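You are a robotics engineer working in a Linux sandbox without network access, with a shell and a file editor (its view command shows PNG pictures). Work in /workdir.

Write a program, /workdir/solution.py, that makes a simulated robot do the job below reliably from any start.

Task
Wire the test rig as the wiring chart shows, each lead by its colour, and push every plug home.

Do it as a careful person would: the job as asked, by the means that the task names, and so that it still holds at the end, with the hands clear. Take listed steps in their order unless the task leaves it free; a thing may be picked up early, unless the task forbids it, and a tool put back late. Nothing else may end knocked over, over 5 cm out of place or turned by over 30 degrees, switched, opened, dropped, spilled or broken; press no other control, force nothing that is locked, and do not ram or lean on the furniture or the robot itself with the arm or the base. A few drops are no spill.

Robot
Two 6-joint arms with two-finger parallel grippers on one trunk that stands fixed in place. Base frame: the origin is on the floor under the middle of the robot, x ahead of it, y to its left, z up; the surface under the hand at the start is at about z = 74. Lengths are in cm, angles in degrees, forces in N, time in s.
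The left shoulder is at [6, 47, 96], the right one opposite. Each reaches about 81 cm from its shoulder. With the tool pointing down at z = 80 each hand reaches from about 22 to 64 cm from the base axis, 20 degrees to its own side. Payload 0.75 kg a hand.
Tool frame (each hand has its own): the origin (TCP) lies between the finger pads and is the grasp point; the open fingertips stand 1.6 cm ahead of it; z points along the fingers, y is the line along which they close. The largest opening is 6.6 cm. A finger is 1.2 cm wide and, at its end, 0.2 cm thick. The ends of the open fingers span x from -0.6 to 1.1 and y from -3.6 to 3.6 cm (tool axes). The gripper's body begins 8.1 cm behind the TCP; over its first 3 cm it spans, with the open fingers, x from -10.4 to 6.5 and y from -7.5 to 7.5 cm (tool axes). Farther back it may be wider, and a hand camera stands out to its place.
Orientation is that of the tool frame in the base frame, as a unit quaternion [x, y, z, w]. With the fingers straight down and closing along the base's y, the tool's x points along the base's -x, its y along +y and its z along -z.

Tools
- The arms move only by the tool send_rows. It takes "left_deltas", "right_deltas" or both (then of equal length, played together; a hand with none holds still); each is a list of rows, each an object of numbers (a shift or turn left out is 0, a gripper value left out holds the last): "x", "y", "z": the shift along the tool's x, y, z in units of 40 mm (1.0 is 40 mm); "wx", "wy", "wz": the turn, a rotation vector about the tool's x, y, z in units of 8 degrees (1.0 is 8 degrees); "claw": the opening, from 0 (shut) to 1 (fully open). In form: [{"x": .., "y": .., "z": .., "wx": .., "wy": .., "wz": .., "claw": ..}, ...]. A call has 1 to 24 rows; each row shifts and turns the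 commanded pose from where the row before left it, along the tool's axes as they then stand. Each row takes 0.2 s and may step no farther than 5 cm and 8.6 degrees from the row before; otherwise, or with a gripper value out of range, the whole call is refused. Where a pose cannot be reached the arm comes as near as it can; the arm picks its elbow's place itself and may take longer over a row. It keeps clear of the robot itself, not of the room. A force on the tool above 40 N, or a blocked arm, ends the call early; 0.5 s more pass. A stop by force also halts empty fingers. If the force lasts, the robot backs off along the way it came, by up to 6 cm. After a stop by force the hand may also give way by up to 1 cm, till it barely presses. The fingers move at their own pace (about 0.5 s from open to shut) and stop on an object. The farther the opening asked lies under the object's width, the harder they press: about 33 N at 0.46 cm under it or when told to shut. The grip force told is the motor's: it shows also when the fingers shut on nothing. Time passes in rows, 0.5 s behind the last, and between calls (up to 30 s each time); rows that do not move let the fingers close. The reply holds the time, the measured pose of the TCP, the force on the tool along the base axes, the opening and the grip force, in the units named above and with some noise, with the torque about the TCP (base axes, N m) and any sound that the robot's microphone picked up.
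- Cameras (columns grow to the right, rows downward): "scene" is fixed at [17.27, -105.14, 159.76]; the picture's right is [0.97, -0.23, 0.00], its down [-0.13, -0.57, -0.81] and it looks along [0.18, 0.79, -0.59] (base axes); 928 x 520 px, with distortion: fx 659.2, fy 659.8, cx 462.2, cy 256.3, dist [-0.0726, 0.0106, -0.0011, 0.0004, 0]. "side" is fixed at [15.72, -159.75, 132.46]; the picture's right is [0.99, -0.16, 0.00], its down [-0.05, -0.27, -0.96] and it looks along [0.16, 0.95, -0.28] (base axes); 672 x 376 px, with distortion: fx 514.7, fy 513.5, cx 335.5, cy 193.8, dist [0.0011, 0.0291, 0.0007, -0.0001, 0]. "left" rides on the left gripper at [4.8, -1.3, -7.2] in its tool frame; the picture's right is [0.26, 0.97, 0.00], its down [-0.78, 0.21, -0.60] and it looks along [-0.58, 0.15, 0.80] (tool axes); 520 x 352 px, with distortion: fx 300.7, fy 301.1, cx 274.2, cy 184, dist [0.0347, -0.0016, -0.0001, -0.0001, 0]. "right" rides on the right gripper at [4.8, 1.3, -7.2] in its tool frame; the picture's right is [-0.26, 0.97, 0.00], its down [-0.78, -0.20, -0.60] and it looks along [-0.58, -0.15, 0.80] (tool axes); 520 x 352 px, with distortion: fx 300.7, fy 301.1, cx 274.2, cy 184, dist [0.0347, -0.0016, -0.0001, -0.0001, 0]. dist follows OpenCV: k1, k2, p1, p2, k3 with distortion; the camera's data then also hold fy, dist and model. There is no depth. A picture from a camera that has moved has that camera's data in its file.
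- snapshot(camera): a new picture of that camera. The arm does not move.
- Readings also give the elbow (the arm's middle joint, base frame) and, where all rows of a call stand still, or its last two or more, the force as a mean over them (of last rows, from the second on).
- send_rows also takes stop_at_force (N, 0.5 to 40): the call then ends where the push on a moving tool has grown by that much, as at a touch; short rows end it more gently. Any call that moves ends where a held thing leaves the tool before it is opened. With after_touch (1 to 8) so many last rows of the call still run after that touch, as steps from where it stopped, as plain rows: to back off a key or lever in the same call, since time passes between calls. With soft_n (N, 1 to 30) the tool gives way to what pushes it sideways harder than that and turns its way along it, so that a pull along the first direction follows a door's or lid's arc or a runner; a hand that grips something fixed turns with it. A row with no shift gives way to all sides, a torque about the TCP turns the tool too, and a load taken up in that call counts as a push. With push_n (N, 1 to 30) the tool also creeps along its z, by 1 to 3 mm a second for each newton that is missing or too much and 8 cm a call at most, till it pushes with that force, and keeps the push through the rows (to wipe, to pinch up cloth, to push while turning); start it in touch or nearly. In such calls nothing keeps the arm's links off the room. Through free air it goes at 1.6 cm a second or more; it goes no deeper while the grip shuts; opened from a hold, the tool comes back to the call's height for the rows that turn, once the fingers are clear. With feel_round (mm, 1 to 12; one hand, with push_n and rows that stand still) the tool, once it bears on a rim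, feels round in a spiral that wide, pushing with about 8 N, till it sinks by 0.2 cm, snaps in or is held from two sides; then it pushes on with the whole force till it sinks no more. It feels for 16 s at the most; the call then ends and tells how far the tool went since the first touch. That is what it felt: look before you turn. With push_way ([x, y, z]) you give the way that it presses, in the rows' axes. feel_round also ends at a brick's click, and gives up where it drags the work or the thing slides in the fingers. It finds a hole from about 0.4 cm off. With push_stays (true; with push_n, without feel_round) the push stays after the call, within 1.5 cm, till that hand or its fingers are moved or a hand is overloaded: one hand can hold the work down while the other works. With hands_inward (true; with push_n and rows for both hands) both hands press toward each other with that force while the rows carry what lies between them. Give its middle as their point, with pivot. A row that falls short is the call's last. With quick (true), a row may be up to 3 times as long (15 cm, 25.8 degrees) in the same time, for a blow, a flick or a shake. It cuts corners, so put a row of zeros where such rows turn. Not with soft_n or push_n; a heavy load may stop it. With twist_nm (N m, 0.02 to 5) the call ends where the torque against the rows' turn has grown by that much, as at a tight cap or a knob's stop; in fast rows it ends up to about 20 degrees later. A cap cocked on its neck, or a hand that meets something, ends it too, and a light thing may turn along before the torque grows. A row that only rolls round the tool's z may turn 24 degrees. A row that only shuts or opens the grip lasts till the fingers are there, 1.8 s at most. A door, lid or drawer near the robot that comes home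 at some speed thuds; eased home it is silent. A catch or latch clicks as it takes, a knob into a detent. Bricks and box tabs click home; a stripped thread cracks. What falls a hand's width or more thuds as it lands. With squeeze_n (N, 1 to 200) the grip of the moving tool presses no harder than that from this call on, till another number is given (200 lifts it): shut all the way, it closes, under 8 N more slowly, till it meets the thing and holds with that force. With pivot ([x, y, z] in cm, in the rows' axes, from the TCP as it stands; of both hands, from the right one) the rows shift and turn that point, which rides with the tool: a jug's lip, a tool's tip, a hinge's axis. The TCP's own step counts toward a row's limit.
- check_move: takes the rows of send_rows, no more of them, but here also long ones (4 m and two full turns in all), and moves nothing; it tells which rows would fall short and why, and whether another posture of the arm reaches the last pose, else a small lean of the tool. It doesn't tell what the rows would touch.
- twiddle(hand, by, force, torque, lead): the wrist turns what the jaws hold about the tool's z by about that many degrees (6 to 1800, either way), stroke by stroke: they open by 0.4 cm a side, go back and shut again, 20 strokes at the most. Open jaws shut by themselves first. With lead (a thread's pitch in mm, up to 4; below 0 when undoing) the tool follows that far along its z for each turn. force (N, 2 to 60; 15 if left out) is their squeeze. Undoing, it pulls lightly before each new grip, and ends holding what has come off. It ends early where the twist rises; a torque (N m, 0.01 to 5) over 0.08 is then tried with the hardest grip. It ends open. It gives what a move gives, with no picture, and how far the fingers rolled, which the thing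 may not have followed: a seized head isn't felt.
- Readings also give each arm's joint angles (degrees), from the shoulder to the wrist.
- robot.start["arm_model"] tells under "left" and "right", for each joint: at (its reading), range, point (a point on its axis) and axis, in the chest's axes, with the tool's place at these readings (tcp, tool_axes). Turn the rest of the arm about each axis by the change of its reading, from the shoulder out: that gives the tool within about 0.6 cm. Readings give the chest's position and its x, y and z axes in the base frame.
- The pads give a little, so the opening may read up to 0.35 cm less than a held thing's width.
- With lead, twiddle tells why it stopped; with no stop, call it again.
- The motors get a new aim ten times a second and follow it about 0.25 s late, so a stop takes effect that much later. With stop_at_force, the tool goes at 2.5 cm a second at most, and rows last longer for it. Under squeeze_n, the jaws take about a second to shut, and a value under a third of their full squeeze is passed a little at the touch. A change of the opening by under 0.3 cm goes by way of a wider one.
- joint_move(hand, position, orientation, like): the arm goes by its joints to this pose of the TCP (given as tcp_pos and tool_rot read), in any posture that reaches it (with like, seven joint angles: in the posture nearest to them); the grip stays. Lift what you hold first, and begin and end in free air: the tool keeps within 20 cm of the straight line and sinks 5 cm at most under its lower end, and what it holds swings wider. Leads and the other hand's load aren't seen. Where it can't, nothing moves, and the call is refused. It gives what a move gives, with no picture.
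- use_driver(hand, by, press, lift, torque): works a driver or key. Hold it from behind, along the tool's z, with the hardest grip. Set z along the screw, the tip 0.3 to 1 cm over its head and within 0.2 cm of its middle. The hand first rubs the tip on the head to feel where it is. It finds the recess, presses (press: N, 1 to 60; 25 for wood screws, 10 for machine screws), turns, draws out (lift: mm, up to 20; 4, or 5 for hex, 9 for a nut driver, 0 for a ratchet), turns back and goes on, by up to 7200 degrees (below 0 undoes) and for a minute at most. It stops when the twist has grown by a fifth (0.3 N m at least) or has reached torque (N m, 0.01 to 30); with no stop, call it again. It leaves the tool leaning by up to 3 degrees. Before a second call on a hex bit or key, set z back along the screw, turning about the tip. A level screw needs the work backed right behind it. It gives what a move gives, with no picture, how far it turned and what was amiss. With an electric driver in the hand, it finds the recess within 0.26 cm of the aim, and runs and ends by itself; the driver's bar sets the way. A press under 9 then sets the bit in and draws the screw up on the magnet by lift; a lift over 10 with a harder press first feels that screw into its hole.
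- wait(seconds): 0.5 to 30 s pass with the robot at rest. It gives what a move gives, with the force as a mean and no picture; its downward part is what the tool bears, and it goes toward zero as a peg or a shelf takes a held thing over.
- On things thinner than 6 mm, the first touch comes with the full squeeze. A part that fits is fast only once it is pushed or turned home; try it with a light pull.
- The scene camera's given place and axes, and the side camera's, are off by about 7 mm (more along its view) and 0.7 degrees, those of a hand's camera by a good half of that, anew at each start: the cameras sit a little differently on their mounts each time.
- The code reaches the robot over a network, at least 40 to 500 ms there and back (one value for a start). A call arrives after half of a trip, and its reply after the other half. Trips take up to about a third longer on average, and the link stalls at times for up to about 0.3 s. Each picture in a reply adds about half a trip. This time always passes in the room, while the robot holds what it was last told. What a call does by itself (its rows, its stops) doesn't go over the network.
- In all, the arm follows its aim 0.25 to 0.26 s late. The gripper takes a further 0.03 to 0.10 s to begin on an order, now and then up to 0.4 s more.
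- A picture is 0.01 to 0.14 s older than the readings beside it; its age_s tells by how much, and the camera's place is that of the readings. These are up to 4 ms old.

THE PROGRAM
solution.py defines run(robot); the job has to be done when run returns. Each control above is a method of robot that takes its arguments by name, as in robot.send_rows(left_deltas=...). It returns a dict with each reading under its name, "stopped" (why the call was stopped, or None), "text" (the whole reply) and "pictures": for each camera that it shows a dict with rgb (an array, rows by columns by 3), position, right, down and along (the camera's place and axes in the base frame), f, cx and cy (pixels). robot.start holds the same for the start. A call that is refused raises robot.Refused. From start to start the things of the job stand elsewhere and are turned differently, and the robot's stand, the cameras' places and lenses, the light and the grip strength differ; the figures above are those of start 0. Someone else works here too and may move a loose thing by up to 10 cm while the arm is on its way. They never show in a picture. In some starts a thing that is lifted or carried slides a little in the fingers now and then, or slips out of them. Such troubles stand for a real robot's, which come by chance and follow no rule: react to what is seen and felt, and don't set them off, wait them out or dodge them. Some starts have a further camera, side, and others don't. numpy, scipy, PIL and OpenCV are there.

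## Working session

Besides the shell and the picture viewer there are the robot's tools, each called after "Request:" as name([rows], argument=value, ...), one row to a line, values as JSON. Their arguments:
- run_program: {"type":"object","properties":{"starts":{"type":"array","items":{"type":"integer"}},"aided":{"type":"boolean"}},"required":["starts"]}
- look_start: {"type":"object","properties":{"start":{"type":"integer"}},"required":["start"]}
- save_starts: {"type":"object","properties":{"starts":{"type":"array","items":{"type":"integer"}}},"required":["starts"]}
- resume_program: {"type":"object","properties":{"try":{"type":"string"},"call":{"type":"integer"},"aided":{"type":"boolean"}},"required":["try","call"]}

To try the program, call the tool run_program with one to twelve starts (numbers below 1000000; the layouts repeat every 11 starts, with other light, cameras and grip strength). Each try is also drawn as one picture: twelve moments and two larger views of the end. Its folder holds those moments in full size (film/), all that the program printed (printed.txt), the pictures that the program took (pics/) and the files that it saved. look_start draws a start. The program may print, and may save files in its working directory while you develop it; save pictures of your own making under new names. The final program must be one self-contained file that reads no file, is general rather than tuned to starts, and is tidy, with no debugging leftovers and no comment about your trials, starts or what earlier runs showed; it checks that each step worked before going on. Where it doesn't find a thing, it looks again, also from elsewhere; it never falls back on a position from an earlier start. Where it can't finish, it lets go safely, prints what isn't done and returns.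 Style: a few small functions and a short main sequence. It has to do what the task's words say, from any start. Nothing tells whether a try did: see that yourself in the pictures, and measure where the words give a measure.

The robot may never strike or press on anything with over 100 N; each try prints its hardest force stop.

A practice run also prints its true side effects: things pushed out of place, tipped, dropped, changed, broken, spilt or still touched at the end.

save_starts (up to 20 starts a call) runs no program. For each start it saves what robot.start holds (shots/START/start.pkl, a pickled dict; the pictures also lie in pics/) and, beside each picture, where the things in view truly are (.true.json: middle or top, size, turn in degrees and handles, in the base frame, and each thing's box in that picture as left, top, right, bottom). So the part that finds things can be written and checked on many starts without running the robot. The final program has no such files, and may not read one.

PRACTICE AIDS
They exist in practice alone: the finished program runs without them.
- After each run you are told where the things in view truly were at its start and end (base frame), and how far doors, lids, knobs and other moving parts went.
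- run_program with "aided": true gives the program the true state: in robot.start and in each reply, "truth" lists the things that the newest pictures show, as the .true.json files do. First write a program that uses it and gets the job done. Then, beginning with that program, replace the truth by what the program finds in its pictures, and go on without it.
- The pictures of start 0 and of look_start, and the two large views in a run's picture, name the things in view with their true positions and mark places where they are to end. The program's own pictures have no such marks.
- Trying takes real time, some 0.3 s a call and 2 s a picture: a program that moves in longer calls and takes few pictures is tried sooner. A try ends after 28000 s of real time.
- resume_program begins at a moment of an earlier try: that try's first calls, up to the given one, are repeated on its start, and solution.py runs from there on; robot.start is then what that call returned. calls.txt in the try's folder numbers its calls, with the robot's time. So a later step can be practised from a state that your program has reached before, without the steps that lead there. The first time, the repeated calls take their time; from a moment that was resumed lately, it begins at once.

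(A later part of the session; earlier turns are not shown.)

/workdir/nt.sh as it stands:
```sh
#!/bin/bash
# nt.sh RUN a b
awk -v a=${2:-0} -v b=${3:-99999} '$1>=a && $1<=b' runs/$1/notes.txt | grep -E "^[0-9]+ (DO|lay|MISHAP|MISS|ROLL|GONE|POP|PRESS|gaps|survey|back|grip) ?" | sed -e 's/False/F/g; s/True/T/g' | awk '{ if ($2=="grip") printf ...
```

```bash
cd /workdir; cat src/f_work.py
```

```text
# ---------------------------------------------------------------- handling the plugs

def aimed(target, yaw, tilt, ahead):
    """The tool's pose that has a target at this place in the tool's frame."""
    return tool_pose(target, yaw, tilt) @ shift(*-np.array(ahead))


def look_down(job, arm, place, aside=0.0):
    """Looks at a plug's place and its cable from as steeply above as the arm can."""
    target = carry(place, (-2, 0, 0))
    outward = np.degrees(np.arctan2(*(target - arm.shoulder)[1::-1]))
    stances = [aimed(target, yaw + aside, tilt, ahead) for tilt in (-10, 0, 10, 20, 30, 40)
               for ahead in ((-7.5, 2 * arm.sign, 17), (-6.3, 1.5 * arm.sign, 13)) for yaw in (0, outward)]
    job.go(arm, next((stance for stance in stances if arm.margin(stance, bend=0) > 3), stances[-1]))
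    job.fresh.append(job.look(arm))


def survey_plan(job, plan):
    """Looks from above until the best plan rests on a fresh and steep view; gives that plan, or None."""
    for _ in range(4):
        if not plan or (plan.plug.view in job.fresh and shows_well(plan.plug.view, plan.plug.pose[:3, 3])):
            return plan
        plug = plan.plug
        look_down(job, nearer_first(job, plug.pose[1, 3] + 5 * plan.arm.sign)[0], plug.pose, 20 * np.sin(7 * job.setbacks[plug.colour]))
        if not any(other.view is job.fresh[-1] and distance(other.pose, plug.pose) < 2.2 for other in job.loose(plug.colour)):
            job.forget(plug)
            job.setbacks[plug.colour] += 0.15
            if plan.socket in job.unseen():
                return None
        plan = best_plan(job)
    return None


def cable_near(view, colour, foot, along):
    """The place to grip a cable that was expected here, as a view from right over it shows it; or None."""
    aside, yaw = grid(np.arange(-1.2, 1.25, 0.1), np.arange(-30, 31, 5)).T
    feet = np.array([foot @ shift(along, y) @ turn("z", angle) @ shift(-along) for y, angle in zip(aside, yaw)])
    lines = grid((-0.12, 0.12, -0.5, 0.5), along + np.linspace(-1.4, 1.4, 9), [0.3])[:, [1, 0, 2]]
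    shown = colours_in(view, np.array([carry(each, lines) for each in feet]))[COLOURS.index(colour)].reshape(len(feet), 2, -1).mean(2)
    score = shown @ (1, -0.5) - 0.1 * abs(aside) - 0.002 * abs(yaw)
    return feet[score.argmax()] if score.max() > 0.35 else None


def look_close(job, plan):
    """Looks at a plug or its cable from where it will be gripped; gives the plan that follows, or None."""
    plug, grip = plan.plug, plan.grip
    target = carry(plan.foot, (grip.along, 0, 0.3)) if on_cable(grip) else plug.pose[:3, 3]
    stance = pose(grasp_pose(plan.foot, grip)[:3, :3], target) @ shift(1, 0, -7.4)
    job.go(plan.arm, shift(z=max(5.6 - stance[2, 3], 0)) @ stance)
    _, view = job.glance(plan.arm)
    found = cable_near(view, plug.colour, plan.foot, grip.along) if on_cable(grip) else plug_in_depth(view, plug)
    if found is None:
        job.fresh.clear()
        plan = None
    elif on_cable(grip):
        note("cable", step_between(plan.foot @ shift(grip.along), found @ shift(grip.along)) * (57, 57, 57, 1, 1, 1), rate_hold(job, plug, [view], found, grip.along))
        as_thought = rate_hold(job, plug, [view], found, grip.along)[1] or not plan.clean
        plan = plan._replace(foot=found) if as_thought and can_grasp(job, plan.arm, found, plug.kind, grip) else None
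    else:
        job.forget(plug)
        job.plugs.append(plug._replace(pose=found))
        plan = plan_for(job, job.plugs[-1], [plug.view, view], plan.socket, plan.goal)
        if plan and on_cable(plan.grip):
            return look_close(job, plan)
    if not plan:
        note("doubt", plug.colour, grip)
        job.setbacks.update({plug.colour: 0.15, (plug.colour, round(grip.along / 3)): 0.8})
    return plan


def descend(job, plan):
    """Brings the half-open fingers down on both sides of a plug or its cable."""
    arm, tool = plan.arm, grasp_pose(plan.foot, plan.grip)
    job.go(arm, shift(z=HOVER) @ tool, thickness(plan.plug.kind, plan.grip.along) + SPARE)
    job.disturb()
    for above in (2.4, 1.0, 0.0):
        arm.move(shift(z=above) @ tool, pace=0.8 if above else 0.4)
    for _ in range(3):
        short = arm.tool[2, 3] - tool[2, 3]
        if short < 0.22 or arm.force[2] > 7:
            break
        arm.move(tool, pace=0.4)
    note("down", arm.tool[:3, 3] - tool[:3, 3], arm.force)
    if short > 0.5:
        raise Mishap("a finger came down on something")
    if arm.force[2] > 9:
        arm.move(shift(z=0.08) @ arm.tool)


def pick(job, plan):
    """Grips a plug or its cable and draws it out from under other cables; gives the plug's pose in the tool's frame."""
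    arm, plug, grip, foot = plan.arm, plan.plug, plan.grip, plan.foot
    width = thickness(plug.kind, grip.along)
    descend(job, plan)
    hold = usual_hold(plug.kind, grip)
    hold[[0, 2], 3] = np.linalg.solve(arm.tool, plug.pose)[[0, 2], 3]
    arm.grip(0)
    while on_cable(grip) and arm.opening < 0.12 and foot[2, 3] < 1.5:
        foot = shift(z=1) @ foot
        arm.move(grasp_pose(foot, grip), claw=width + SPARE, pace=0.4)
        arm.grip(0)
    note("grip", arm.opening, width, arm.force, foot[2, 3])
    if arm.opening < 0.12:
        raise Mishap("the fingers shut on nothing")
    if on_cable(grip) and arm.opening > width + 0.2:
        raise Mishap("the fingers caught more than the cable")
    job.shifted(plug.colour, bound_for(plan.socket, plan.goal))
    job.forget(plug)
    back = grasp_pose(foot @ shift(-pull_back(min(grip.along, -2.5))), grip, 0.8)
    if (on_cable(grip) or nose_covered(job, plug)) and fits(job, arm, back, arm.opening):
        note("back")
        arm.move(grasp_pose(foot, grip, 0.3), back, pace=1.0)
    return hold


def holds_plug(arm, kind):
    return -0.23 < arm.opening - MAKES[kind].width < 0.05


def on_its_side(arm, kind):
    make = MAKES[kind]
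    return make.width != make.height and not holds_plug(arm, kind) and arm.opening > make.height - 0.3


def check_hold(job, arm, plug, hold):
    """Looks how the plug sits between the fingers now."""
    camera = arm.tool_in_camera()
    view = job.glance(arm)[0].without(camera, finger_solids(arm.opening, [-arm.sign])[:1], 2)
    found = held_plug(view, plug, camera @ hold)
    change = step_between(camera @ hold, found)
    note("hold", np.degrees(change[:3]), change[3:], arm.opening)
    return np.linalg.solve(camera, found)


def workable_hold(job, arm, socket, hold):
    """The hold to aim by: a plug that the hand can't bring level goes in slightly tipped. None if it is too far off."""
    tip = shift(BODY / 2 + MAKES[socket.kind].nose)
    holds = (hold @ tip @ turn("y", pitch) @ np.linalg.inv(tip) for pitch in (0, 3, -3, 6, -6, 9, -9))
    return next((each for each in holds if can_insert(job, arm, socket, each)), None)


def insert(arm, socket, hold, aside, above):
    """Leads a held plug's nose into a socket and pushes until it snaps home; tells whether it did.

    It comes in from above and from the side away from the shoulder, so that no joint has to reverse.
    """
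    nose, outward, snaps = MAKES[socket.kind].nose, np.sign(socket.y - arm.shoulder[1]), arm.sounds["snap"]

    def at(depth, out=0.0, up=0.0):
        return shift(y=arm.skew + aside + out * outward) @ seated(socket, nose - depth, above + up) @ np.linalg.inv(hold)

    for depth, out, up in ((-1.7, 0.55, 0.6), (-1.1, 0.3, 0.4), (-0.6, 0.12, 0.25), (-0.25, 0, 0.15)):
        arm.move(at(depth, out, up), pace=1.2)
    log = [arm.tool[:3, 3] - at(-0.25, 0, 0.15)[:3, 3]]  # dev
    arm.move(at(0, 0, 0.12), at(0.25), pace=0.15, push=3)
    for force in (6, 8, 10, 13, 17, 20, 21, 23):
        depth = (arm.tool @ hold)[0, 3] + BODY / 2 + nose
        log += [force, (arm.tool @ hold @ shift(BODY / 2 + nose))[:3, 3] - (0, socket.y, SOCKET_Z)]  # dev
        if force > 6 and depth < 0.035 * (force - 6):
            break
        arm.move(at(min(depth + 0.45, nose + 0.15)), pace=0.2, push=force)
        if arm.sounds["snap"] > snaps:
            arm.move(at(nose))
            arm.skew += 0.4 * (carry(arm.tool @ hold, (BODY / 2, 0, 0))[1] - socket.y - arm.skew)
            note("IN", (aside, above), *log)
            return True
    note("MISS", (aside, above), *log)
    arm.move(at(-2.4), pace=0.8)
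    return False


def swing(arm, end, pivot, slack):
    """Carries a plug as high and as far back as its cable allows, so that this peels off the table and comes down behind it."""
    def behind(tool):
        return shift(-np.clip((slack - distance(tool, pivot)) / 2, 3, np.clip(tool[0, 3] + 24, 3, 13))) @ tool

    def raised(tool, most):
        room = np.sqrt(max(slack ** 2 - np.sum((tool - pivot)[:2, 3] ** 2), 0))
        return shift(z=np.clip(room, min(TRAVEL_HEIGHT, slack / 2.5), most) - tool[2, 3]) @ tool

    line = straight_line(behind(arm.tool), behind(end), 4)
    lifted = raised(shift(min(-6.5 - arm.tool[0, 3], 0)) @ arm.tool, TRAVEL_HEIGHT)
    arm.move(lifted, *map(raised, line, np.minimum(np.linspace(14, 38, len(line) + 1)[1:], 22)), end, pace=3.3)


def plug_in(job, plan, hold):
    """Brings a held plug to its socket and tries around the hole until it goes in; tells whether it did."""
    arm, socket, colour = plan.arm, plan.socket, plan.plug.colour
    waiting = seated(socket, MAKES[socket.kind].nose + 3.0, 2.5)
    backdrop = -8 * np.sign(socket.y) if LOOKALIKES.get(colour) == socket.face else 0
    height, twins = TRAVEL_HEIGHT, job.anchors(colour) + [twin.pose for twin in job.loose(colour)]
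    if twins and abs(socket.y - plan.foot[1, 3]) > 10:
        swing(arm, shift(y=backdrop) @ waiting @ np.linalg.inv(hold), twins[0], STRETCH - 3 * len(job.anchors(colour)))
    for tries in (((0, 0), (0, 0.15)), ((-0.2, 0), (0.2, 0)), ((0, -0.2), (0, 0.35)), ((-0.35, 0.1), (0.35, 0.1))):
        if not holds_plug(arm, socket.kind):
            return False
        arm.travel(shift(y=backdrop) @ waiting @ np.linalg.inv(hold), height)
        hold, height = check_hold(job, arm, plan.plug, hold), 0
        aim = workable_hold(job, arm, socket, hold)
        if aim is None or not holds_plug(arm, socket.kind):
            return False
        if backdrop:
            arm.move(waiting @ np.linalg.inv(aim))
            job.glance(arm)
        if any(insert(arm, socket, aim, *offset) for offset in tries):
            return True
    return False


def let_go(arm):
    """Opens the fingers just enough and takes them out and away."""
    arm.grip(min(arm.opening + 1.4, FULL_OPENING))
    arm.move(arm.tool @ shift(z=-2.6), pace=1.5)
    arm.move(shift(-2.0, 0, 2.8) @ arm.tool, pace=1.5, claw=FULL_OPENING)


def roll_for(job, plan):
    """How far to tip a plug that is held by the wrong faces; a twisted cable allows only one way, so the ways take turns."""
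    arm, plug = plan.arm, plan.plug
    if on_cable(plan.grip) or not on_its_side(arm, plug.kind) or not (plan.clean or arm.opening < MAKES[plug.kind].width):
        return 0
    job.setbacks.update({(plug.colour, "rolled"): 1, (plug.colour, 0): 0.6})
    return 55 * (-1) ** job.setbacks[plug.colour, "rolled"]


def lay_down(job, plan):
    """Lays a held lead's plug at its goal or in a clear place, not far off if another cable may come along; gives that place."""
    arm, grip, goal, roll = plan.arm, plan.grip, plan.goal, roll_for(job, plan)
    held = arm.tool @ np.linalg.inv(grasp_pose(np.eye(4), grip))
    start, low = shift(*held[:2, 3]) @ turn("z", heading(held)), on_cable(grip) or held[2, 3] < 2
    sure = plan.clean and not on_cable(grip) and arm.opening < MAKES[plan.plug.kind].width + 0.05
    goals = goal.places if goal and plan.direct and sure else []
    place = next((place for place in goals if can_grasp(job, arm, place, plan.plug.kind, grip)), None)
    if place is None:
        place = free_place(job, plan, start, 60 if sure or not low else 9, roll)
    note("lay", start[:2, 3], heading(start), place[:2, 3], heading(place))
    if on_cable(grip):
        height = lift_height(grip.along)
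        arm.move(grasp_pose(start, grip, height), grasp_pose(place @ shift(-0.3 * grip.along), grip, height - 1), pace=1.5)
    elif goal and sure and (goals or distance(start, place) > 9):
        swing(arm, grasp_pose(place, grip, 2.5), goal.pivot, goal.slack)
    elif low and distance(start, place) < 9:
        arm.move(grasp_pose(start, grip, 1.0), grasp_pose(place, grip, 1.0), pace=1.2)
    else:
        arm.travel(grasp_pose(place, grip, 3))
    ways = [tipped_pose(job, plan, place, share * roll) for share in (1, 0.8, -1, -0.8) if roll]
    tipped = next((way for way in ways if way is not None), None)
    if tipped is None:
        arm.move(grasp_pose(place, grip, 0.7 if on_cable(grip) else 0.25), pace=1.2)
    else:
        note("ROLL", arm.opening, roll, [way is not None for way in ways])
        arm.move(shift(z=1) @ tipped, tipped, pace=1.2)
    let_go(arm)
    return place


def carry_out(job, plan):
    """Takes a plug to its socket or its goal, or else lays it down where the next try is easier."""
    note("DO", plan.arm.side, plan.grip, plan.clean, plan.direct, plan.cost, plan.plug.colour, plan.plug.pose[:3, 3], heading(plan.plug.pose), dip(plan.plug.pose), plan.socket.y if plan.goal is None else ("CLEAR" if job.errand else "CLEAR FOLD", plan.goal.places[0][:2, 3]))
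    colour, errand = plan.plug.colour, job.errand
    if plan.goal:
        job.setbacks[colour, "moved" if errand else "folded"] += 0.5 if errand else 1
    hold = pick(job, plan)
    if plan.direct and not plan.goal and plug_in(job, plan, hold):
        job.done.add(plan.socket)
        job.setbacks[colour] = job.setbacks[colour, 0] = 0
        let_go(plan.arm)
        job.look(plan.arm)
        return
    job.last_seen[colour] = place = lay_down(job, plan)
    if not plan.goal or abs(place[1, 3] - bound_for(plan.socket, plan.goal)) > 2:
        job.setbacks[colour, 0] *= 0.5 if on_cable(plan.grip) else 1
        job.setbacks.update({colour: 0.3 if plan.direct else 0.1, (colour, round(plan.grip.along / 3)): 0.4})
    elif errand:
        job.errand = errand._replace(moves=errand.moves[1:]) if errand.moves[1:] else None
    look_down(job, plan.arm, place)


def press_home(job, socket, gap):
    """Grips a plug that has worked loose in its socket and pushes it in again."""
    job.done.discard(socket)
    ways = [(arm, usual_hold(socket.kind, Grip(-0.4, tilt, False))) for tilt in TILTS for arm in nearer_first(job, socket.y)]
    arm, hold = next((way for way in ways if can_insert(job, way[0], socket, way[1])), ways[-1])
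    tool = seated(socket, gap) @ np.linalg.inv(hold)
    job.go(arm, shift(-1, 0, HOVER) @ tool, MAKES[socket.kind].width + SPARE)
    job.disturb()
    for above in (1.2, 0):
        arm.move(shift(z=above) @ tool, pace=0.8)
    arm.grip(0)
    note("PRESS", socket.name, gap, arm.opening)
    if arm.opening > 0.8:
        job.done.add(socket)
        for force, share in ((6, 0.5), (10, 1), (14, 1), (0, 1)):
            arm.move(shift(share * gap + 0.015 * force) @ tool, pace=0.3, push=force)
    let_go(arm)
    job.look(arm)


def recover(job):
    """Puts down whatever the hands hold and gets them clear."""
    for arm in set(job.arms) - job.parked:
        for step in (put_down, let_go, job.look):
            try:
                step(arm)
            except Mishap as mishap:
                print(f"Trouble with the {arm.side} hand: {mishap}")


def put_down(arm):
    tool = arm.tool
    if 0.12 < arm.opening < 2.4 and tool[2, 3] > 5.5 and arm.reply[arm.side + "_grip_force"] > 10:
        back = shift(min(-9 - tool[0, 3], 0)) @ tool
        arm.move(back, shift(z=2.6 - tool[2, 3]) @ back, pace=1.5)


def carefully(job, step, *arguments):
    """Does one step; after a mishap the hands are emptied and clear. Tells whether it went without one."""
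    try:
        step(job, *arguments)
        return True
    except Mishap as mishap:
        print("Trouble:", mishap)
        note("MISHAP", mishap)
        recover(job)
        return False


def attempt(job, plan):
    """Looks again at what a plan rests on, and gets on with one plug."""
    plan = survey_plan(job, plan)
    errand = plan.errand if plan else job.errand
    job.errand = errand._replace(patience=errand.patience - 1) if errand and errand.patience else None
    plan = plan and look_close(job, plan)
    snaps = job.heard("snap")
    if plan and not carefully(job, carry_out, plan):
        job.setbacks.update({plan.plug.colour: 0.3, (plan.plug.colour, round(plan.grip.along / 3)): 1.2})
        if job.heard("snap") > snaps:
            job.done.add(plan.socket)


def wire_up(job):
    """Works through the plugs, looking for those that go missing, ever less choosily."""
    searches, missing = [(0, 0.42), (0, 0.42), (20, 0.35), (-20, 0.28), (10, 0.2)], len(job.unseen())
    for step in range(90):
        if not job.open_sockets() or max(arm.reply["time_s"] for arm in job.arms) > TIME_LIMIT:
            return
        if job.plugs and len(job.unseen()) > missing:
            carefully(job, search)
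        if not job.under_way():
            carefully(job, catch_up)
        plan = best_plan(job)
        while not plan and searches:
            turned, job.least_quality = searches.pop(0)
            job.plugs = []
            carefully(job, survey, posts(job), turned)
            carefully(job, catch_up)
            plan = best_plan(job)
        if not plan:
            return
        missing, pops = len(job.unseen()), job.heard("pop")
        note("PLAN", step, plan.plug.colour, plan.socket.name, np.round(plan.plug.pose[:2, 3]), "t", round(max(a.reply["time_s"] for a in job.arms)), round(time.process_time()))
        if not carefully(job, attempt, plan):
            job.setbacks[plan.plug.colour] += 0.3
        if job.heard("pop") > pops:
            note("POP")
            inspect(job)


def measure_gap(job, socket):
    arm = nearer_first(job, socket.y + 0.1)[0]
    for aside, yaw in ((-2.2, 0), (0, 25), (0, -25)):
        if socket in job.done and socket not in job.gaps:
            job.go(arm, aimed((-1.5, socket.y + aside, SOCKET_Z), yaw, 14, (-4, 0, 10)))
            job.look(arm)


def inspect(job):
    """Measures how each plug sits and presses home any that isn't seen to be so; tells whether all were."""
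    for socket in SOCKETS:
        carefully(job, measure_gap, socket)
    gaps = {socket: job.gaps.get(socket, 0.25) for socket in SOCKETS if socket in job.done}
    note("gaps", np.array(list(gaps.values())))
    loose = [socket for socket, gap in gaps.items() if gap > (0.3 if job.setbacks[socket] else 0.16)]
    for socket in loose:
        job.setbacks[socket] += 1
        carefully(job, press_home, socket, gaps[socket])
    return not loose and not job.open_sockets()


def run(robot):
    job = Job(robot)
    try:
        for arm in job.arms:
            calibrate(job, arm)
        job.wiring = read_chart(job)
        for _ in range(4):
            wire_up(job)
            if inspect(job):
                break
    except Mishap as mishap:
        print("Stopped:", mishap)
    for arm in job.arms:
        carefully(job, Job.park, arm)
    for socket in SOCKETS:
        if socket not in job.done:
            print("Not wired:", socket.name)
```

```bash
cd /workdir; cat src/e_lie.py src/e_plan.py
```

```text
# ---------------------------------------------------------------- how the leads lie

# Places on the table for a plug, the best first; the point about which its cable swings, and how far it may get from that.
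Goal = namedtuple("Goal", "places pivot slack")
# Two leads that cross, and how far along the line of each that is.
Crossing = namedtuple("Crossing", "upper lower indices")
STRETCH = 33.0


def course(job, colour):
    """The line of a lead on the table, from its left loose plug's nose to its right one's."""
    halves = [np.array([carry(plug.pose, (along, 0, 0))[:2] for along in np.arange(1.7, -2, -0.5)]
                       + [frame[:2, 3] for _, frame, _ in trace_cable(job, plug)]) for plug in job.loose(colour)]
    return np.concatenate([halves[0], *(half[::-1] for half in halves[1:])])


def courses(job):
    return {colour: course(job, colour) for colour in COLOURS if job.loose(colour)}


def meetings(first, second):
    """The pairs of indices at which two lines cross, leaving out the second one's long gaps."""
    def area(one, other):
        return one[..., 0] * other[..., 1] - one[..., 1] * other[..., 0]

    steps, others, apart = np.diff(first, axis=0)[:, None], np.diff(second, axis=0), second[:-1] - first[:-1, None]
    shares = np.array([area(apart, others), area(apart, steps)]) / (area(steps, others) + 1e-12)
    return np.argwhere(((shares >= 0) & (shares < 1)).all(0) & (np.linalg.norm(others, axis=1) < 6))


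def unbroken(job, colour, line, index, reach):
    """How surely a lead shows without a gap within reach of this step of its line (0 to 1)."""
    way = unit(line[min(index + 3, len(line) - 1)] - line[max(index - 2, 0)])
    patch = line[index] + grid(np.arange(-reach, reach + 0.45, 0.1), np.linspace(-0.7, 0.7, 15)) @ (way, (-way[1], way[0]))
    reached = np.ones(15, np.float32)
    for row in on_map(job.table[COLOURS.index(colour)], patch).reshape(-1, 15):
        reached = np.minimum(row, cv2.dilate(reached, np.ones(3, np.uint8)).ravel())
    return reached.max()


def layering(job, lines, indices):
    """Two leads that cross at these steps of their lines, the upper one first; None if that has never shown."""
    pair, point = tuple(indices), np.mean([lines[colour][index] for colour, index in indices.items()], axis=0)
    for reach in (1.2, 0.6):
        first, second = (unbroken(job, colour, lines[colour], index, reach) for colour, index in indices.items())
        if abs(first - second) > 0.3:
            job.layerings.append((pair if first > second else pair[::-1], point))
            break
    return next((seen for seen, place in job.layerings[::-1] if {*seen} == {*pair} and np.linalg.norm(place - point) < 1.2), None)


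def without_bights(passes):
    """The crossings of two woven leads, less any two that go when one lead slips off the other sideways."""
    for one, other in combinations(passes, 2):
        apart = any(between(each.indices[colour], one.indices[colour], other.indices[colour]) for each in passes for colour in one.indices)
        if one.upper == other.upper and not apart and any(each.upper != one.upper for each in passes):
            return without_bights([each for each in passes if each not in (one, other)])
    return passes


def crossings(job, lines):
    """Where one lead passes over another, and the points where it isn't clear which of two does."""
    clear, unclear = [], []
    for pair in combinations(lines, 2):
        passes = []
        for indices in meetings(*map(lines.get, pair)):
            order = layering(job, lines, dict(zip(pair, indices)))
            if order:
                passes.append(Crossing(*order, dict(zip(pair, indices))))
            else:
                unclear.append(lines[pair[0]][indices[0]])
        clear += without_bights(passes)
    return clear, unclear


def tangle(covers):
    """How many leads and crossings (pairs of upper and lower lead) remain when top and bottom leads are taken away in turn."""
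    uppers, lowers = ({pair[side] for pair in covers} for side in (0, 1))
    inner = [(upper, lower) for upper, lower in covers if upper in lowers and lower in uppers]
    return len(inner) + len(uppers) if len(inner) == len(covers) else tangle(inner)


def clutter(job, plug, places):
    """How much of other leads there is around each of these places for a plug."""
    shown, itself = job.table.copy(), [plug.pose @ shift(along) for along in np.arange(-2, 2.6, 0.5)]
    for frame in itself + [frame for _, frame, _ in trace_cable(job, plug)]:
        shown[COLOURS.index(plug.colour), np.linalg.norm(CELLS[..., :2] - frame[:2, 3], axis=2) < 1.0] = 0
    around = np.r_[grid(np.arange(-2.5, 3.1, 0.5), np.arange(-2.25, 2.3, 0.5), [0]), grid(np.arange(-6, -2.9, 0.5), (-0.5, 0.5), [0])]
    return on_map(cv2.blur(shown.max(0), (3, 3)), around @ places[:, :3, :3].transpose(0, 2, 1) + places[:, None, :3, 3]).mean(1)


def shadowing(spots, sockets):
    """The harm that plugs in these sockets do to a loose one that lies close before them (0 to 1)."""
    lanes = [np.interp(abs(spots[..., 1] - socket.y), (2.2, 4.2), (1, 0)) for socket in sockets]
    return np.interp(spots[..., 0], (-14, -7), (0, 1)) * np.max([0 * spots[..., 0], *lanes], axis=0)


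def fold(job, plug, end, lines, passes):
    """The cost and the goal for undoing a tangle with one end of a lead, which swings about where it first lies under."""
    colour, line = plug.colour, lines[plug.colour][::-1 if end else 1]
    along = [(len(line) - 2 - each.indices[colour] if end else each.indices[colour]) if colour in each.indices else np.inf for each in passes]
    pin = min((index for index, each in zip(along, passes) if each.lower == colour), default=0)
    before, kept = tangle([each[:2] for each in passes]), [each[:2] for index, each in zip(along, passes) if index >= pin]
    if tangle(kept) == before:
        return np.inf, None

    def rate(place):
        laid = np.array([line[pin - 2], carry(place, (2, 0, 0))[:2]])
        met = [other for other, rest in {**lines, colour: line[pin:]}.items() for _ in meetings(laid, rest)]
        gain = before - tangle(kept + [(colour, other) for other in met if other != colour])
        return 0.7 * len(met) + 2 * met.count(colour) + 0.01 * abs(heading(place)) + (10 / gain if gain > 0 else 99)

    length = np.linalg.norm(np.diff(line[3:pin + 1], axis=0), axis=1).sum()
    places = np.array([shift(*line[pin]) @ turn("z", yaw) @ shift(share * length) for yaw, share in grid(np.arange(-60, 61, 2), (0.9, 1, 1.1))])
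    costs = [*map(rate, places)] + 20 * clutter(job, plug, places) + 2.4 * shadowing(places[:, :2, 3], job.done)
    costs += 99 * ((places[:, 0, 3] > -4) | (abs(places[:, 1, 3]) > 51))
    best = [places[index] for index in np.argsort(costs)[:8] if costs[index] < costs.min() + 1]
    return costs.min() + 0.05 * length + 3 * job.setbacks[colour, "folded"], Goal(best, shift(*line[pin]), 0.85 * length)


def unweaving(job, lines, passes):
    """The plugs that can be laid so as to part leads that are hooked into each other, the best first."""
    ways = [(*fold(job, plug, end, lines, passes), plug) for colour in lines for end, plug in enumerate(job.loose(colour))]
    note("folds", " ".join("%s(%.0f,%.0f)>(%.0f,%.0f,%.0f) %.1f" % (p.colour[:2], *p.pose[:2, 3], *g.places[0][:2, 3], heading(g.places[0]), c) for c, g, p in ways if g), quiet=not any(g for c, g, p in ways))
    return [(plug, goal) for cost, goal, plug in sorted(ways, key=lambda way: way[0]) if cost < 16]


def catch_up(job):
    """Looks again wherever loose leads may have been disturbed, and closely at crossings that aren't clear."""
    ys = [plug.pose[1, 3] for plug in job.plugs]
    survey(job, [post for post in posts(job) if post in job.stale and any(abs(post.y - y) < 12 for y in ys)])
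    for x, y in crossings(job, courses(job))[1][:4]:
        if not job.setbacks["unclear", x // 3, y // 3]:
            job.setbacks["unclear", x // 3, y // 3] += 1
            note("unclear", x, y)
            look_down(job, nearer_first(job, y)[0], shift(x + 2, y))


# ---------------------------------------------------------------- the order of work

# Where a lead's left and right plug lie, in y alone.
Lie = namedtuple("Lie", "colour left right")
ROOM = 5.5


def nearness(gap):
    return min(max((ROOM - gap) / 3, 0), 1)


def middle(lie):
    return (lie.left + lie.right) / 2


def between(y, first, second):
    return (y - first) * (y - second) < 0


def relayed(divide, start, end, leeway):
    """Whether a plug has to change hands between these places in y, since its way crosses the divide of their reach."""
    return between(divide, start, end) and abs(start - divide) > 4 and abs(end - divide) > leeway


def tug(span):
    """The harm in taking a lead's plug this far from its loose twin, which gets dragged along."""
    return 0.5 * max(span - STRETCH, 0)


class Outlook:
    """A rough model of the table that finds an order of wiring and laying aside in which no plug gets buried.

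    Costs count in moves of one plug. A state is the set of the loose leads' lies.
    """

    def __init__(self, job, lines, passes):
        self.job, self.divide = job, np.mean([arm.shoulder[1] for arm in job.arms])
        self.loops = {colour: Lie(colour, *(socket.y for socket in job.sockets(colour))) for colour in set(job.wiring.values())}
        self.start = frozenset(Lie(colour, *(job.loose(colour)[end].pose[1, 3] for end in (0, -1))) for colour in lines)
        self.spread = {colour: (line[:, 1].max(), line[:, 1].min()) for colour, line in lines.items()}
        self.covers = Counter(each[:2] for each in passes)
        self.passing, self.conflict, self.fetching, self.promise = map(cache, (self.passing, self.conflict, self.fetching, self.promise))

    def relays(self, starts, ends, leeway):
        return 1.5 * sum(relayed(self.divide, start, end, leeway) for start, end in zip(starts, ends))

    def passing(self, lie, target, other):
        """The harm that a lead does to another loose one by being taken to this y, from under it or over it."""
        left, right = self.spread[lie.colour]
        covers = 2 * (other.left > right - 1 and other.right < left + 1)
        covers = (self.covers[other.colour, lie.colour] if other in self.start else covers) * (lie in self.start)
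        across = any(between(y, end, target) for y in other[1:] for end in lie[1:])
        return 1.5 + 4.5 * (across or covers % 2) if covers else 0.5 * across

    def conflict(self, lie, other):
        """The harm that wiring a lead does to another that is still loose."""
        loop = self.loops[lie.colour]
        burial = sum(nearness(max(y - loop.left, loop.right - y)) for y in other[1:])
        return 4 * burial + self.passing(lie, middle(loop), other)

    def fetching(self, lie):
        """The cost of wiring a lead from afar, where one plug may drag the other or the two change sides."""
        loop = self.loops[lie.colour]
        straight, crossed = max(lie.left - loop.right, loop.left - lie.right), max(lie.left - loop.left, loop.right - lie.right)
        return 0.02 * straight + min(tug(straight) + self.relays(lie[1:], loop[1:], 7),
                                     0.8 + tug(crossed) + self.relays(lie[1:], loop[:0:-1], 7))

    def shifts(self, lie, others, wired):
        """The clear places that a lead can be laid in, each with the cost of that."""
        edges = {y for each in (*others, *self.loops.values()) for y in each[1:]}
        lefts, rights = {round(y - ROOM) for y in edges} | {51}, {round(y + ROOM) for y in edges} | {-55}
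        pairs = ({(y, y - ROOM) for y in lefts} | {(y + ROOM, y) for y in rights}
                 | {(y, lie.right) for y in lefts} | {(lie.left, y) for y in rights})
        for left, right in pairs:
            if not (left < 52 and right > -56 and 4 < left - right < 9) or max(abs(left - lie.left), abs(right - lie.right)) < 2:
                continue
            cost = sum(3 * nearness(max(right - other.left, other.right - left)) for other in (*others, *wired))
            if cost < 1.5:
                new, ways = Lie(lie.colour, left, right), (abs(left - lie.left), abs(right - lie.right))
                cost += sum(1 + 0.02 * way for way in ways if way) + self.relays(lie[1:], new[1:], 4)
                cost += tug(max(left - lie.right, lie.left - right))
                cost += sum(self.passing(lie, middle(new), other) for other in others)
                cost += sum(0.5 * between(middle(loop), middle(lie), middle(new)) for loop in wired)
                yield cost + 0.7 * self.job.setbacks[lie.colour, "moved"], new

    def steps(self, state):
        """What can be done next: its cost, the lead, and its new lie unless it gets wired."""
        loose = {lie.colour for lie in state}
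        wired = [loop for colour, loop in self.loops.items()
                 if self.job.anchors(colour) or colour in self.spread.keys() - loose]
        for lie in state:
            others, own = state - {lie}, middle(self.loops[lie.colour])
            cost = sum(0.5 * between(middle(loop), middle(lie), own) for loop in wired)
            yield cost + self.fetching(lie) + sum(self.conflict(lie, other) for other in others), lie, None
            if lie.left > lie.right and lie in self.start:
                yield from ((cost, lie, new) for cost, new in self.shifts(lie, others, wired))

    def promise(self, state):
        """A guess at the cost that is still to come."""
        return (sum(map(self.fetching, state))
                + sum(min(self.conflict(one, other), self.conflict(other, one), 4) for one, other in combinations(state, 2)))

    def first_step(self, reluctance):
        """The lead to go on with and its new lie, by a beam search; beginning with some leads costs extra."""
        beam, best = [(0, self.start, ())], (np.inf, ())
        while beam:
            reached = [(spent + cost + (0 if history else reluctance[lie.colour]), state - {lie} | {new} - {None}, (*history, (lie, new)))
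                       for spent, state, history in beam for cost, lie, new in self.steps(state)]
            best = min([best] + [each[::2] for each in reached if not each[1]], key=lambda each: each[0])
            unlike = {}
            for each in sorted(reached, key=lambda each: each[0] + self.promise(each[1])):
                if each[0] < best[0] and len(unlike) < 120:
                    unlike.setdefault(frozenset((lie.colour, lie in self.start or middle(lie) // 5) for lie in each[1]), each)
            beam = unlike.values()
        note("order", best[0], " ".join(a.colour[:2] + ("(%.0f/%.0f>%.0f/%.0f)" % (*a[1:], *b[1:]) if b else "") for a, b in best[1]))
        self.best = best  # dev
        return best[1][0]

# ---------------------------------------------------------------- planning

# A clean grip takes no other cable along; a direct one takes the plug right into its socket.
# A plan with a goal only lays the plug there, out of another lead's way.
Plan = namedtuple("Plan", "cost plug socket foot arm grip clean direct goal errand", defaults=[None])
# The moves that remain to lay a lead aside, each an end and its y, and how many more tries that is worth.
Errand = namedtuple("Errand", "colour moves patience")


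def bound_for(socket, goal):
    return goal.places[0][1, 3] if goal else socket.y


def hooking(job, plug, strands, target):
    """The harm in taking a plug to this y over the cables of these sockets, when its own cable lies under them."""
    left, right = job.sockets(plug.colour)
    beyond = [abs(target - strand.y) for strand in strands if between(strand.y, plug.pose[1, 3], target)]
    return 0.1 * max(beyond, default=0) * (1 + (left.y - right.y) / 15)


def rate_hold(job, plug, views, foot, along):
    """The cost of gripping a lead at this place, and whether that would take no other cable along."""
    cage = grid(along + np.array([-1.2, -0.3, 0.6]), np.array([-0.5, 0, 0.5]) * (thickness(plug.kind, along) + SPARE), [0])
    cost = job.setbacks[plug.colour, round(along / 3)] + 3 * blocked(job, plug, foot, along)
    cost += 6 * overhung(job.done, carry(foot, cage))
    crowds = crowding(job, plug, foot, along, views)
    crowd, fixed = crowds.sum(), sum(each for each, colour in zip(crowds, COLOURS) if job.anchors(colour))
    cost += 6 * crowd / (crowd + 5) if along < -BODY / 2 else min(0.3 * crowd, 0.6 + 0.04 * crowd) + np.interp(fixed, (3, 12), (0, 1))
    return cost, crowd < 2.5 + 2 * job.setbacks[plug.colour]


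def holds_to_try(job, plug, views, target):
    """Places to grip a plug or its cable, each with its cost and whether it is clean, the cheapest first."""
    trail, anchors = trace_cable(job, plug), job.anchors(plug.colour)
    places = [(extra, footing(plug), along) for along, extra in ((-0.4, 0), (-0.8, 0.3), (0.1, 0.3), (0.5, 0.7))]
    places += [(2.4 + 0.06 * length, frame @ shift(length), -length) for length, frame, _ in trail[2:-3] if length < 17
               and all(10 < distance(shift(z=lift_height(-length)) @ frame, anchor) < CABLE_LENGTH - length for anchor in anchors)]
    holds = []
    for extra, foot, along in places:
        covers = {cover for length, _, cover in trail if length > -along} - {None}
        extra += sum(hooking(job, plug, set(job.sockets(cover)) & job.done, target) for cover in covers)
        cost, clean = rate_hold(job, plug, views, foot, along)
        holds.append((cost + extra, along, foot, clean))
    return sorted(holds, key=lambda hold: hold[0])


def plan_for(job, plug, views, socket, goal):
    """The best way to get a plug to its socket, or out of the way to a goal on the table; None if there is none."""
    best = None
    for cost, along, foot, clean in holds_to_try(job, plug, views, bound_for(socket, goal)):
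        if best and cost > best.cost:
            break
        by_body, direct = along > -BODY / 2, None
        if clean and by_body:
            direct = any_grip(job, foot, plug.kind, along, goal.places) if goal else direct_grip(job, foot, socket, along)
        way = direct or any_grip(job, foot, plug.kind, along)
        cost += 0.8 * (by_body and not direct)
        if way and (not best or cost < best.cost):
            best = Plan(cost, plug, socket, foot, *way, clean, bool(direct), goal)
    return best


def plan_wiring(job, colour):
    """The plan for the plug of a lead that should go in first: it neither passes over its twin, nor drags or covers it."""
    divide, plans = np.mean([arm.shoulder[1] for arm in job.arms]), []

    def harm(plug, socket):
        y = plug.pose[1, 3]
        cost = 0.01 * abs(socket.y - y) + relayed(divide, y, socket.y, 7)
        for twin, last in zip((each.pose for each in job.loose(colour) if each is not plug), set(job.sockets(colour)) - {socket}):
            cost += 4 * between(twin[1, 3], y, socket.y) + 2.4 * shadowing(twin[:2, 3], [socket]) + tug(abs(twin[1, 3] - socket.y))
            cost += 0.8 * ((y - twin[1, 3]) * (socket.y - last.y) < 0) + 1.5 * relayed(divide, twin[1, 3], last.y, 7)
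        return cost

    for plug in job.loose(colour):
        plans.append(plan_for(job, plug, [plug.view], min(job.open_sockets(colour), key=lambda socket: harm(plug, socket)), None))
    return min(filter(None, plans), key=lambda plan: harm(plan.plug, plan.socket) + 0.6 * plan.cost, default=None)


def plan_laying(job, plug, goal):
    return plan_for(job, plug, [plug.view], job.open_sockets(plug.colour)[0], goal)


def errand_for(lie, new):
    """The moves that lay a lead anew, the leading plug's first."""
    moves = [(end, y) for end, (y, old) in enumerate(zip(new[1:], lie[1:])) if abs(y - old) > 1]
    return Errand(lie.colour, moves if middle(new) > middle(lie) else moves[::-1], 6)


def plan_errand(job, errand):
    ends, (end, y) = job.loose(errand.colour), errand.moves[0]
    if len(ends) < 2:
        return None
    x, yaw = grid((-7, -10, -13), (0, -25, 25)).T
    places = np.array([shift(back, y) @ turn("z", angle) for back, angle in zip(x, yaw)])
    costs = 25 * clutter(job, ends[end], places) - 0.1 * x + 0.03 * abs(yaw) + 2.4 * shadowing(places[:, :2, 3], job.done)
    plan = plan_laying(job, ends[end], Goal(list(places[costs.argsort()]), ends[1 - end].pose, STRETCH))
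    return plan and plan._replace(errand=errand)


def plans(job):
    """What to go on with, the best first: leads are unwoven and laid aside, so that wiring one buries no other."""
    if job.errand:
        yield plan_errand(job, job.errand)
    lines = courses(job)
    passes, _ = crossings(job, lines)
    note("over", " ".join("%s>%s@%.0f,%.0f" % (e.upper[:2], e.lower[:2], *lines[e.upper][e.indices[e.upper]]) for e in passes), "unclear", len(_))
    if not job.under_way():
        folds = (plan_laying(job, plug, goal) for plug, goal in unweaving(job, lines, passes))
        yield from (plan for plan in folds if plan and plan.direct)
    outlook = Outlook(job, lines, passes)
    reluctance = {colour: job.setbacks[colour] - 1.5 * len(job.anchors(colour)) - 0.5 * (colour == job.focus) for colour in lines}
    for _ in lines:
        lie, new = outlook.first_step(reluctance)
        yield plan_errand(job, errand_for(lie, new)) if new else plan_wiring(job, lie.colour)
        reluctance[lie.colour] += 100
    yield from (plan_wiring(job, colour) for colour in lines)


def best_plan(job):
    plan = next(filter(None, plans(job)), None)
    job.focus = plan and plan.plug.colour
    return plan


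def tipped_pose(job, plan, place, roll):
    """The tool's pose that tips a held plug so far over at this place, or None if the arm can't."""
    axis = shift(z=MAKES[plan.plug.kind].height / 2)
    tool = grasp_pose(place @ axis @ turn("x", roll) @ np.linalg.inv(axis), plan.grip, 1.1)
    return tool if fits(job, plan.arm, tool, plan.arm.opening + 1.4, twist=105) else None


def free_place(job, plan, start, reach, roll):
    """A clear place within reach of start to lay a held lead's plug down, if possible one that leads on to its socket."""
    plug, grip = plan.plug, plan.grip
    yaws = [yaw for yaw in range(-60, 61, 20) if abs(yaw - heading(start)) < 100]
    yaws += [heading(start) - np.sign(heading(start)) * turned for turned in (0, 45, 90)]
    x, y, yaw = grid(np.arange(-21, -5.9, 1.5), np.arange(-48, 52, 1.5), yaws).T
    places = np.array([shift(*spot[:2]) @ turn("z", spot[2]) for spot in zip(x, y, yaw)])
    held, tail = (((np.linalg.inv(start) @ places @ shift(along))[:, :2, 3] - (along, 0)) for along in (grip.along, grip.along - 10))
    moved = np.linalg.norm(held, axis=1)
    costs = 25 * clutter(job, plug, places) + 0.07 * moved + 0.3 * np.maximum(3 - moved, 0) + 0.025 * abs(y - bound_for(plan.socket, plan.goal))
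    costs += 0.03 * np.linalg.norm(tail, axis=1) + 0.08 * np.maximum(-tail[:, 0], 0) + 0.003 * abs(yaw)
    costs += 2.4 * shadowing(places[:, :2, 3], job.done)
    best = (np.inf, start)
    for index in [index for index in np.argsort(costs) if moved[index] < reach][:1500]:
        place, cost = places[index], costs[index]
        if cost > best[0]:
            break
        lifted = shift(z=lift_height(grip.along)) @ place @ shift(grip.along)
        if (all(distance(lifted, anchor) < CABLE_LENGTH - 5 + grip.along for anchor in job.anchors(plug.colour))
                and (not roll or tipped_pose(job, plan, place, roll) is not None) and can_grasp(job, plan.arm, place, plug.kind, grip)):
            sprung = place @ turn("z", np.clip(heading(start) - heading(place), -40, 40))
            onward = all(any_grip(job, foot, plug.kind, -0.4, plan.goal.places) if plan.goal else direct_grip(job, foot, plan.socket, -0.4)
                         for foot in (shift(1.5, side) @ each for each in (sprung, place) for side in (-2, 2)))
            best = min(best, (cost + 0.25 * reach * (not onward), place), key=lambda each: each[0])
    return best[1]
```

```bash
cd /workdir; ./nt.sh 027_start109 719 880 | cut -c1-330 | head -60
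```

```text
719 DO right (-0.40 21 F) T T 0.00 green [ -7.02 -42.04   0.69] -6.82 -0.52 -24.21 g1.48
740 MISS (0 0) [-0.03  0.11  0.01] 6 [ 0.56 -0.39  0.25] 8 [ 0.66 -0.17 -0.2 ] 10 [ 0.69 -0.14 -0.24] 13 [ 0.69 -0.11 -0.25] 17 [ 
754 MISS (0 0.15) [-0.07  0.21 -0.06] 6 [ 0.65 -0.63  0.52] 8 [ 0.98 -0.39  0.21] 10 [ 1.03 -0.26  0.08] 13 [ 1.08 -0.26  0.03] 17
770 MISS (-0.20 0) [-0.06  0.13  0.03] 6 [ 0.59 -0.64  0.2 ] 8 [ 1.41 -0.84  0.19] 10 [ 1.46 -0.74 -0.02] 13 [ 1.49 -0.71 -0.07] 1
784 MISS (0.20 0) [-0.06  0.16  0.02] 6 [ 0.64 -0.1   0.19] 8 [ 1.57 -0.33  0.24] 10 [ 1.58 -0.22  0.11] 13 [ 1.58 -0.2   0.06] 17
800 MISS (0 -0.20) [-0.08  0.23 -0.  ] 6 [ 0.75 -0.26 -0.  ] 8 [ 1.6  -0.56 -0.04] 10 [ 1.62 -0.48 -0.19] 13 [ 1.61 -0.43 -0.22] 1
814 MISS (0 0.35) [ 0.04 -0.07  0.05] 6 [ 0.64 -0.38  0.69] 8 [ 1.63 -0.43  0.73] 10 [ 1.67 -0.33  0.53] 13 [ 1.66 -0.28  0.48] 17
830 MISS (-0.35 0.10) [ 0.01  0.06 -0.  ] 6 [ 0.69 -0.86  0.3 ] 8 [ 1.66 -1.03  0.4 ] 10 [ 1.68 -0.9   0.21] 13 [ 1.69 -0.9   0.18
844 MISS (0.35 0.10) [0.   0.07 0.06] 6 [ 0.67 -0.15  0.3 ] 8 [ 1.74 -0.48  0.42] 10 [ 1.76 -0.37  0.28] 13 [ 1.76 -0.34  0.24] 17
845 lay [ -4.82 -24.27] -0.14 [ -6. -21.] 20.00
875 survey or(-21,21,172) or(-24,17,-161) re(-13,17,39) re(-16,22,38) bl(-7,51,12) bl(-4,37,55) pu(-10,39,100) pu(-7,-2,-61) gr(-5
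880 DO right (-0.40 21 F) T T 0.40 green [ -9.56 -46.97   0.67] -27.66 -1.05 -24.21
```

```bash
cd /workdir; ./nt.sh 027_start99 484 650 | cut -c1-330 | head -60
```

```text
484 DO right (-0.40 21 F) T T 0.00 yellow [-11.86 -10.99   0.62] 5.34 -0.16 -36.32 g1.11 back
508 MISS (0 0) [ 0.04  0.1  -0.  ] 6 [ 0.43 -0.13  0.14] 8 [ 0.51 -0.09 -0.1 ] 10 [ 0.56 -0.08 -0.23] 13 [ 0.58 -0.05 -0.31] 17 [ 
522 MISS (0 0.15) [ 0.02  0.04 -0.03] 6 [ 0.48 -0.02  0.34] 8 [ 1.   -0.07  0.27] 10 [ 1.19 -0.06 -0.1 ] 13 [ 1.24 -0.05 -0.15] 17
540 MISS (-0.20 0) [0.02 0.01 0.06] 6 [ 0.61 -0.28  0.33] 8 [ 1.68 -0.52  0.57] 10 [ 2.05 -0.5   0.51] 13 [ 2.05 -0.49  0.47] 17 [
554 MISS (0.20 0) [-0.1  -0.06 -0.09] 6 [0.56 0.14 0.3 ] 8 [ 1.83 -0.07  0.61] 10 [ 2.13 -0.1   0.55] 13 [ 2.12 -0.09  0.53] 17 [ 
572 MISS (0 -0.20) [ 0.04  0.06 -0.07] 6 [ 0.41 -0.25  0.06] 8 [ 1.51 -0.29  0.34] 10 [ 2.12 -0.4   0.45] 13 [ 2.13 -0.38  0.44] 1
586 MISS (0 0.35) [0.02 0.02 0.08] 6 [ 0.6  -0.15  0.58] 8 [ 1.64 -0.33  0.76] 10 [ 2.14 -0.31  0.8 ] 13 [ 2.15 -0.3   0.79] 17 [ 
604 MISS (-0.35 0.10) [-0.04  0.04  0.05] 6 [ 0.63 -0.49  0.33] 8 [ 1.84 -0.72  0.63] 10 [ 2.16 -0.71  0.7 ] 13 [ 2.18 -0.68  0.68
618 MISS (0.35 0.10) [0.07 0.02 0.1 ] 6 [0.43 0.35 0.22] 8 [1.47 0.12 0.43] 10 [ 2.17 -0.    0.63] 13 [2.18 0.01 0.63] 17 [2.18 0.
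619 lay [ -5.12 -35.86] -0.67 [ -6. -33.] 20.00
643 survey or(-6,16,-1) or(-9,23,10) re(-8,51,9) re(-6,46,4) bl(-7,11,-20) bl(-12,8,-26) wh(-9,-7,-9) wh(-10,-11,0)? pu(-8,-2,-38)
650 DO right (-3.30 10 F) T F 2.60 yellow [ -6.14 -32.82   1.54] 20.73 -24.08 -36.32
```

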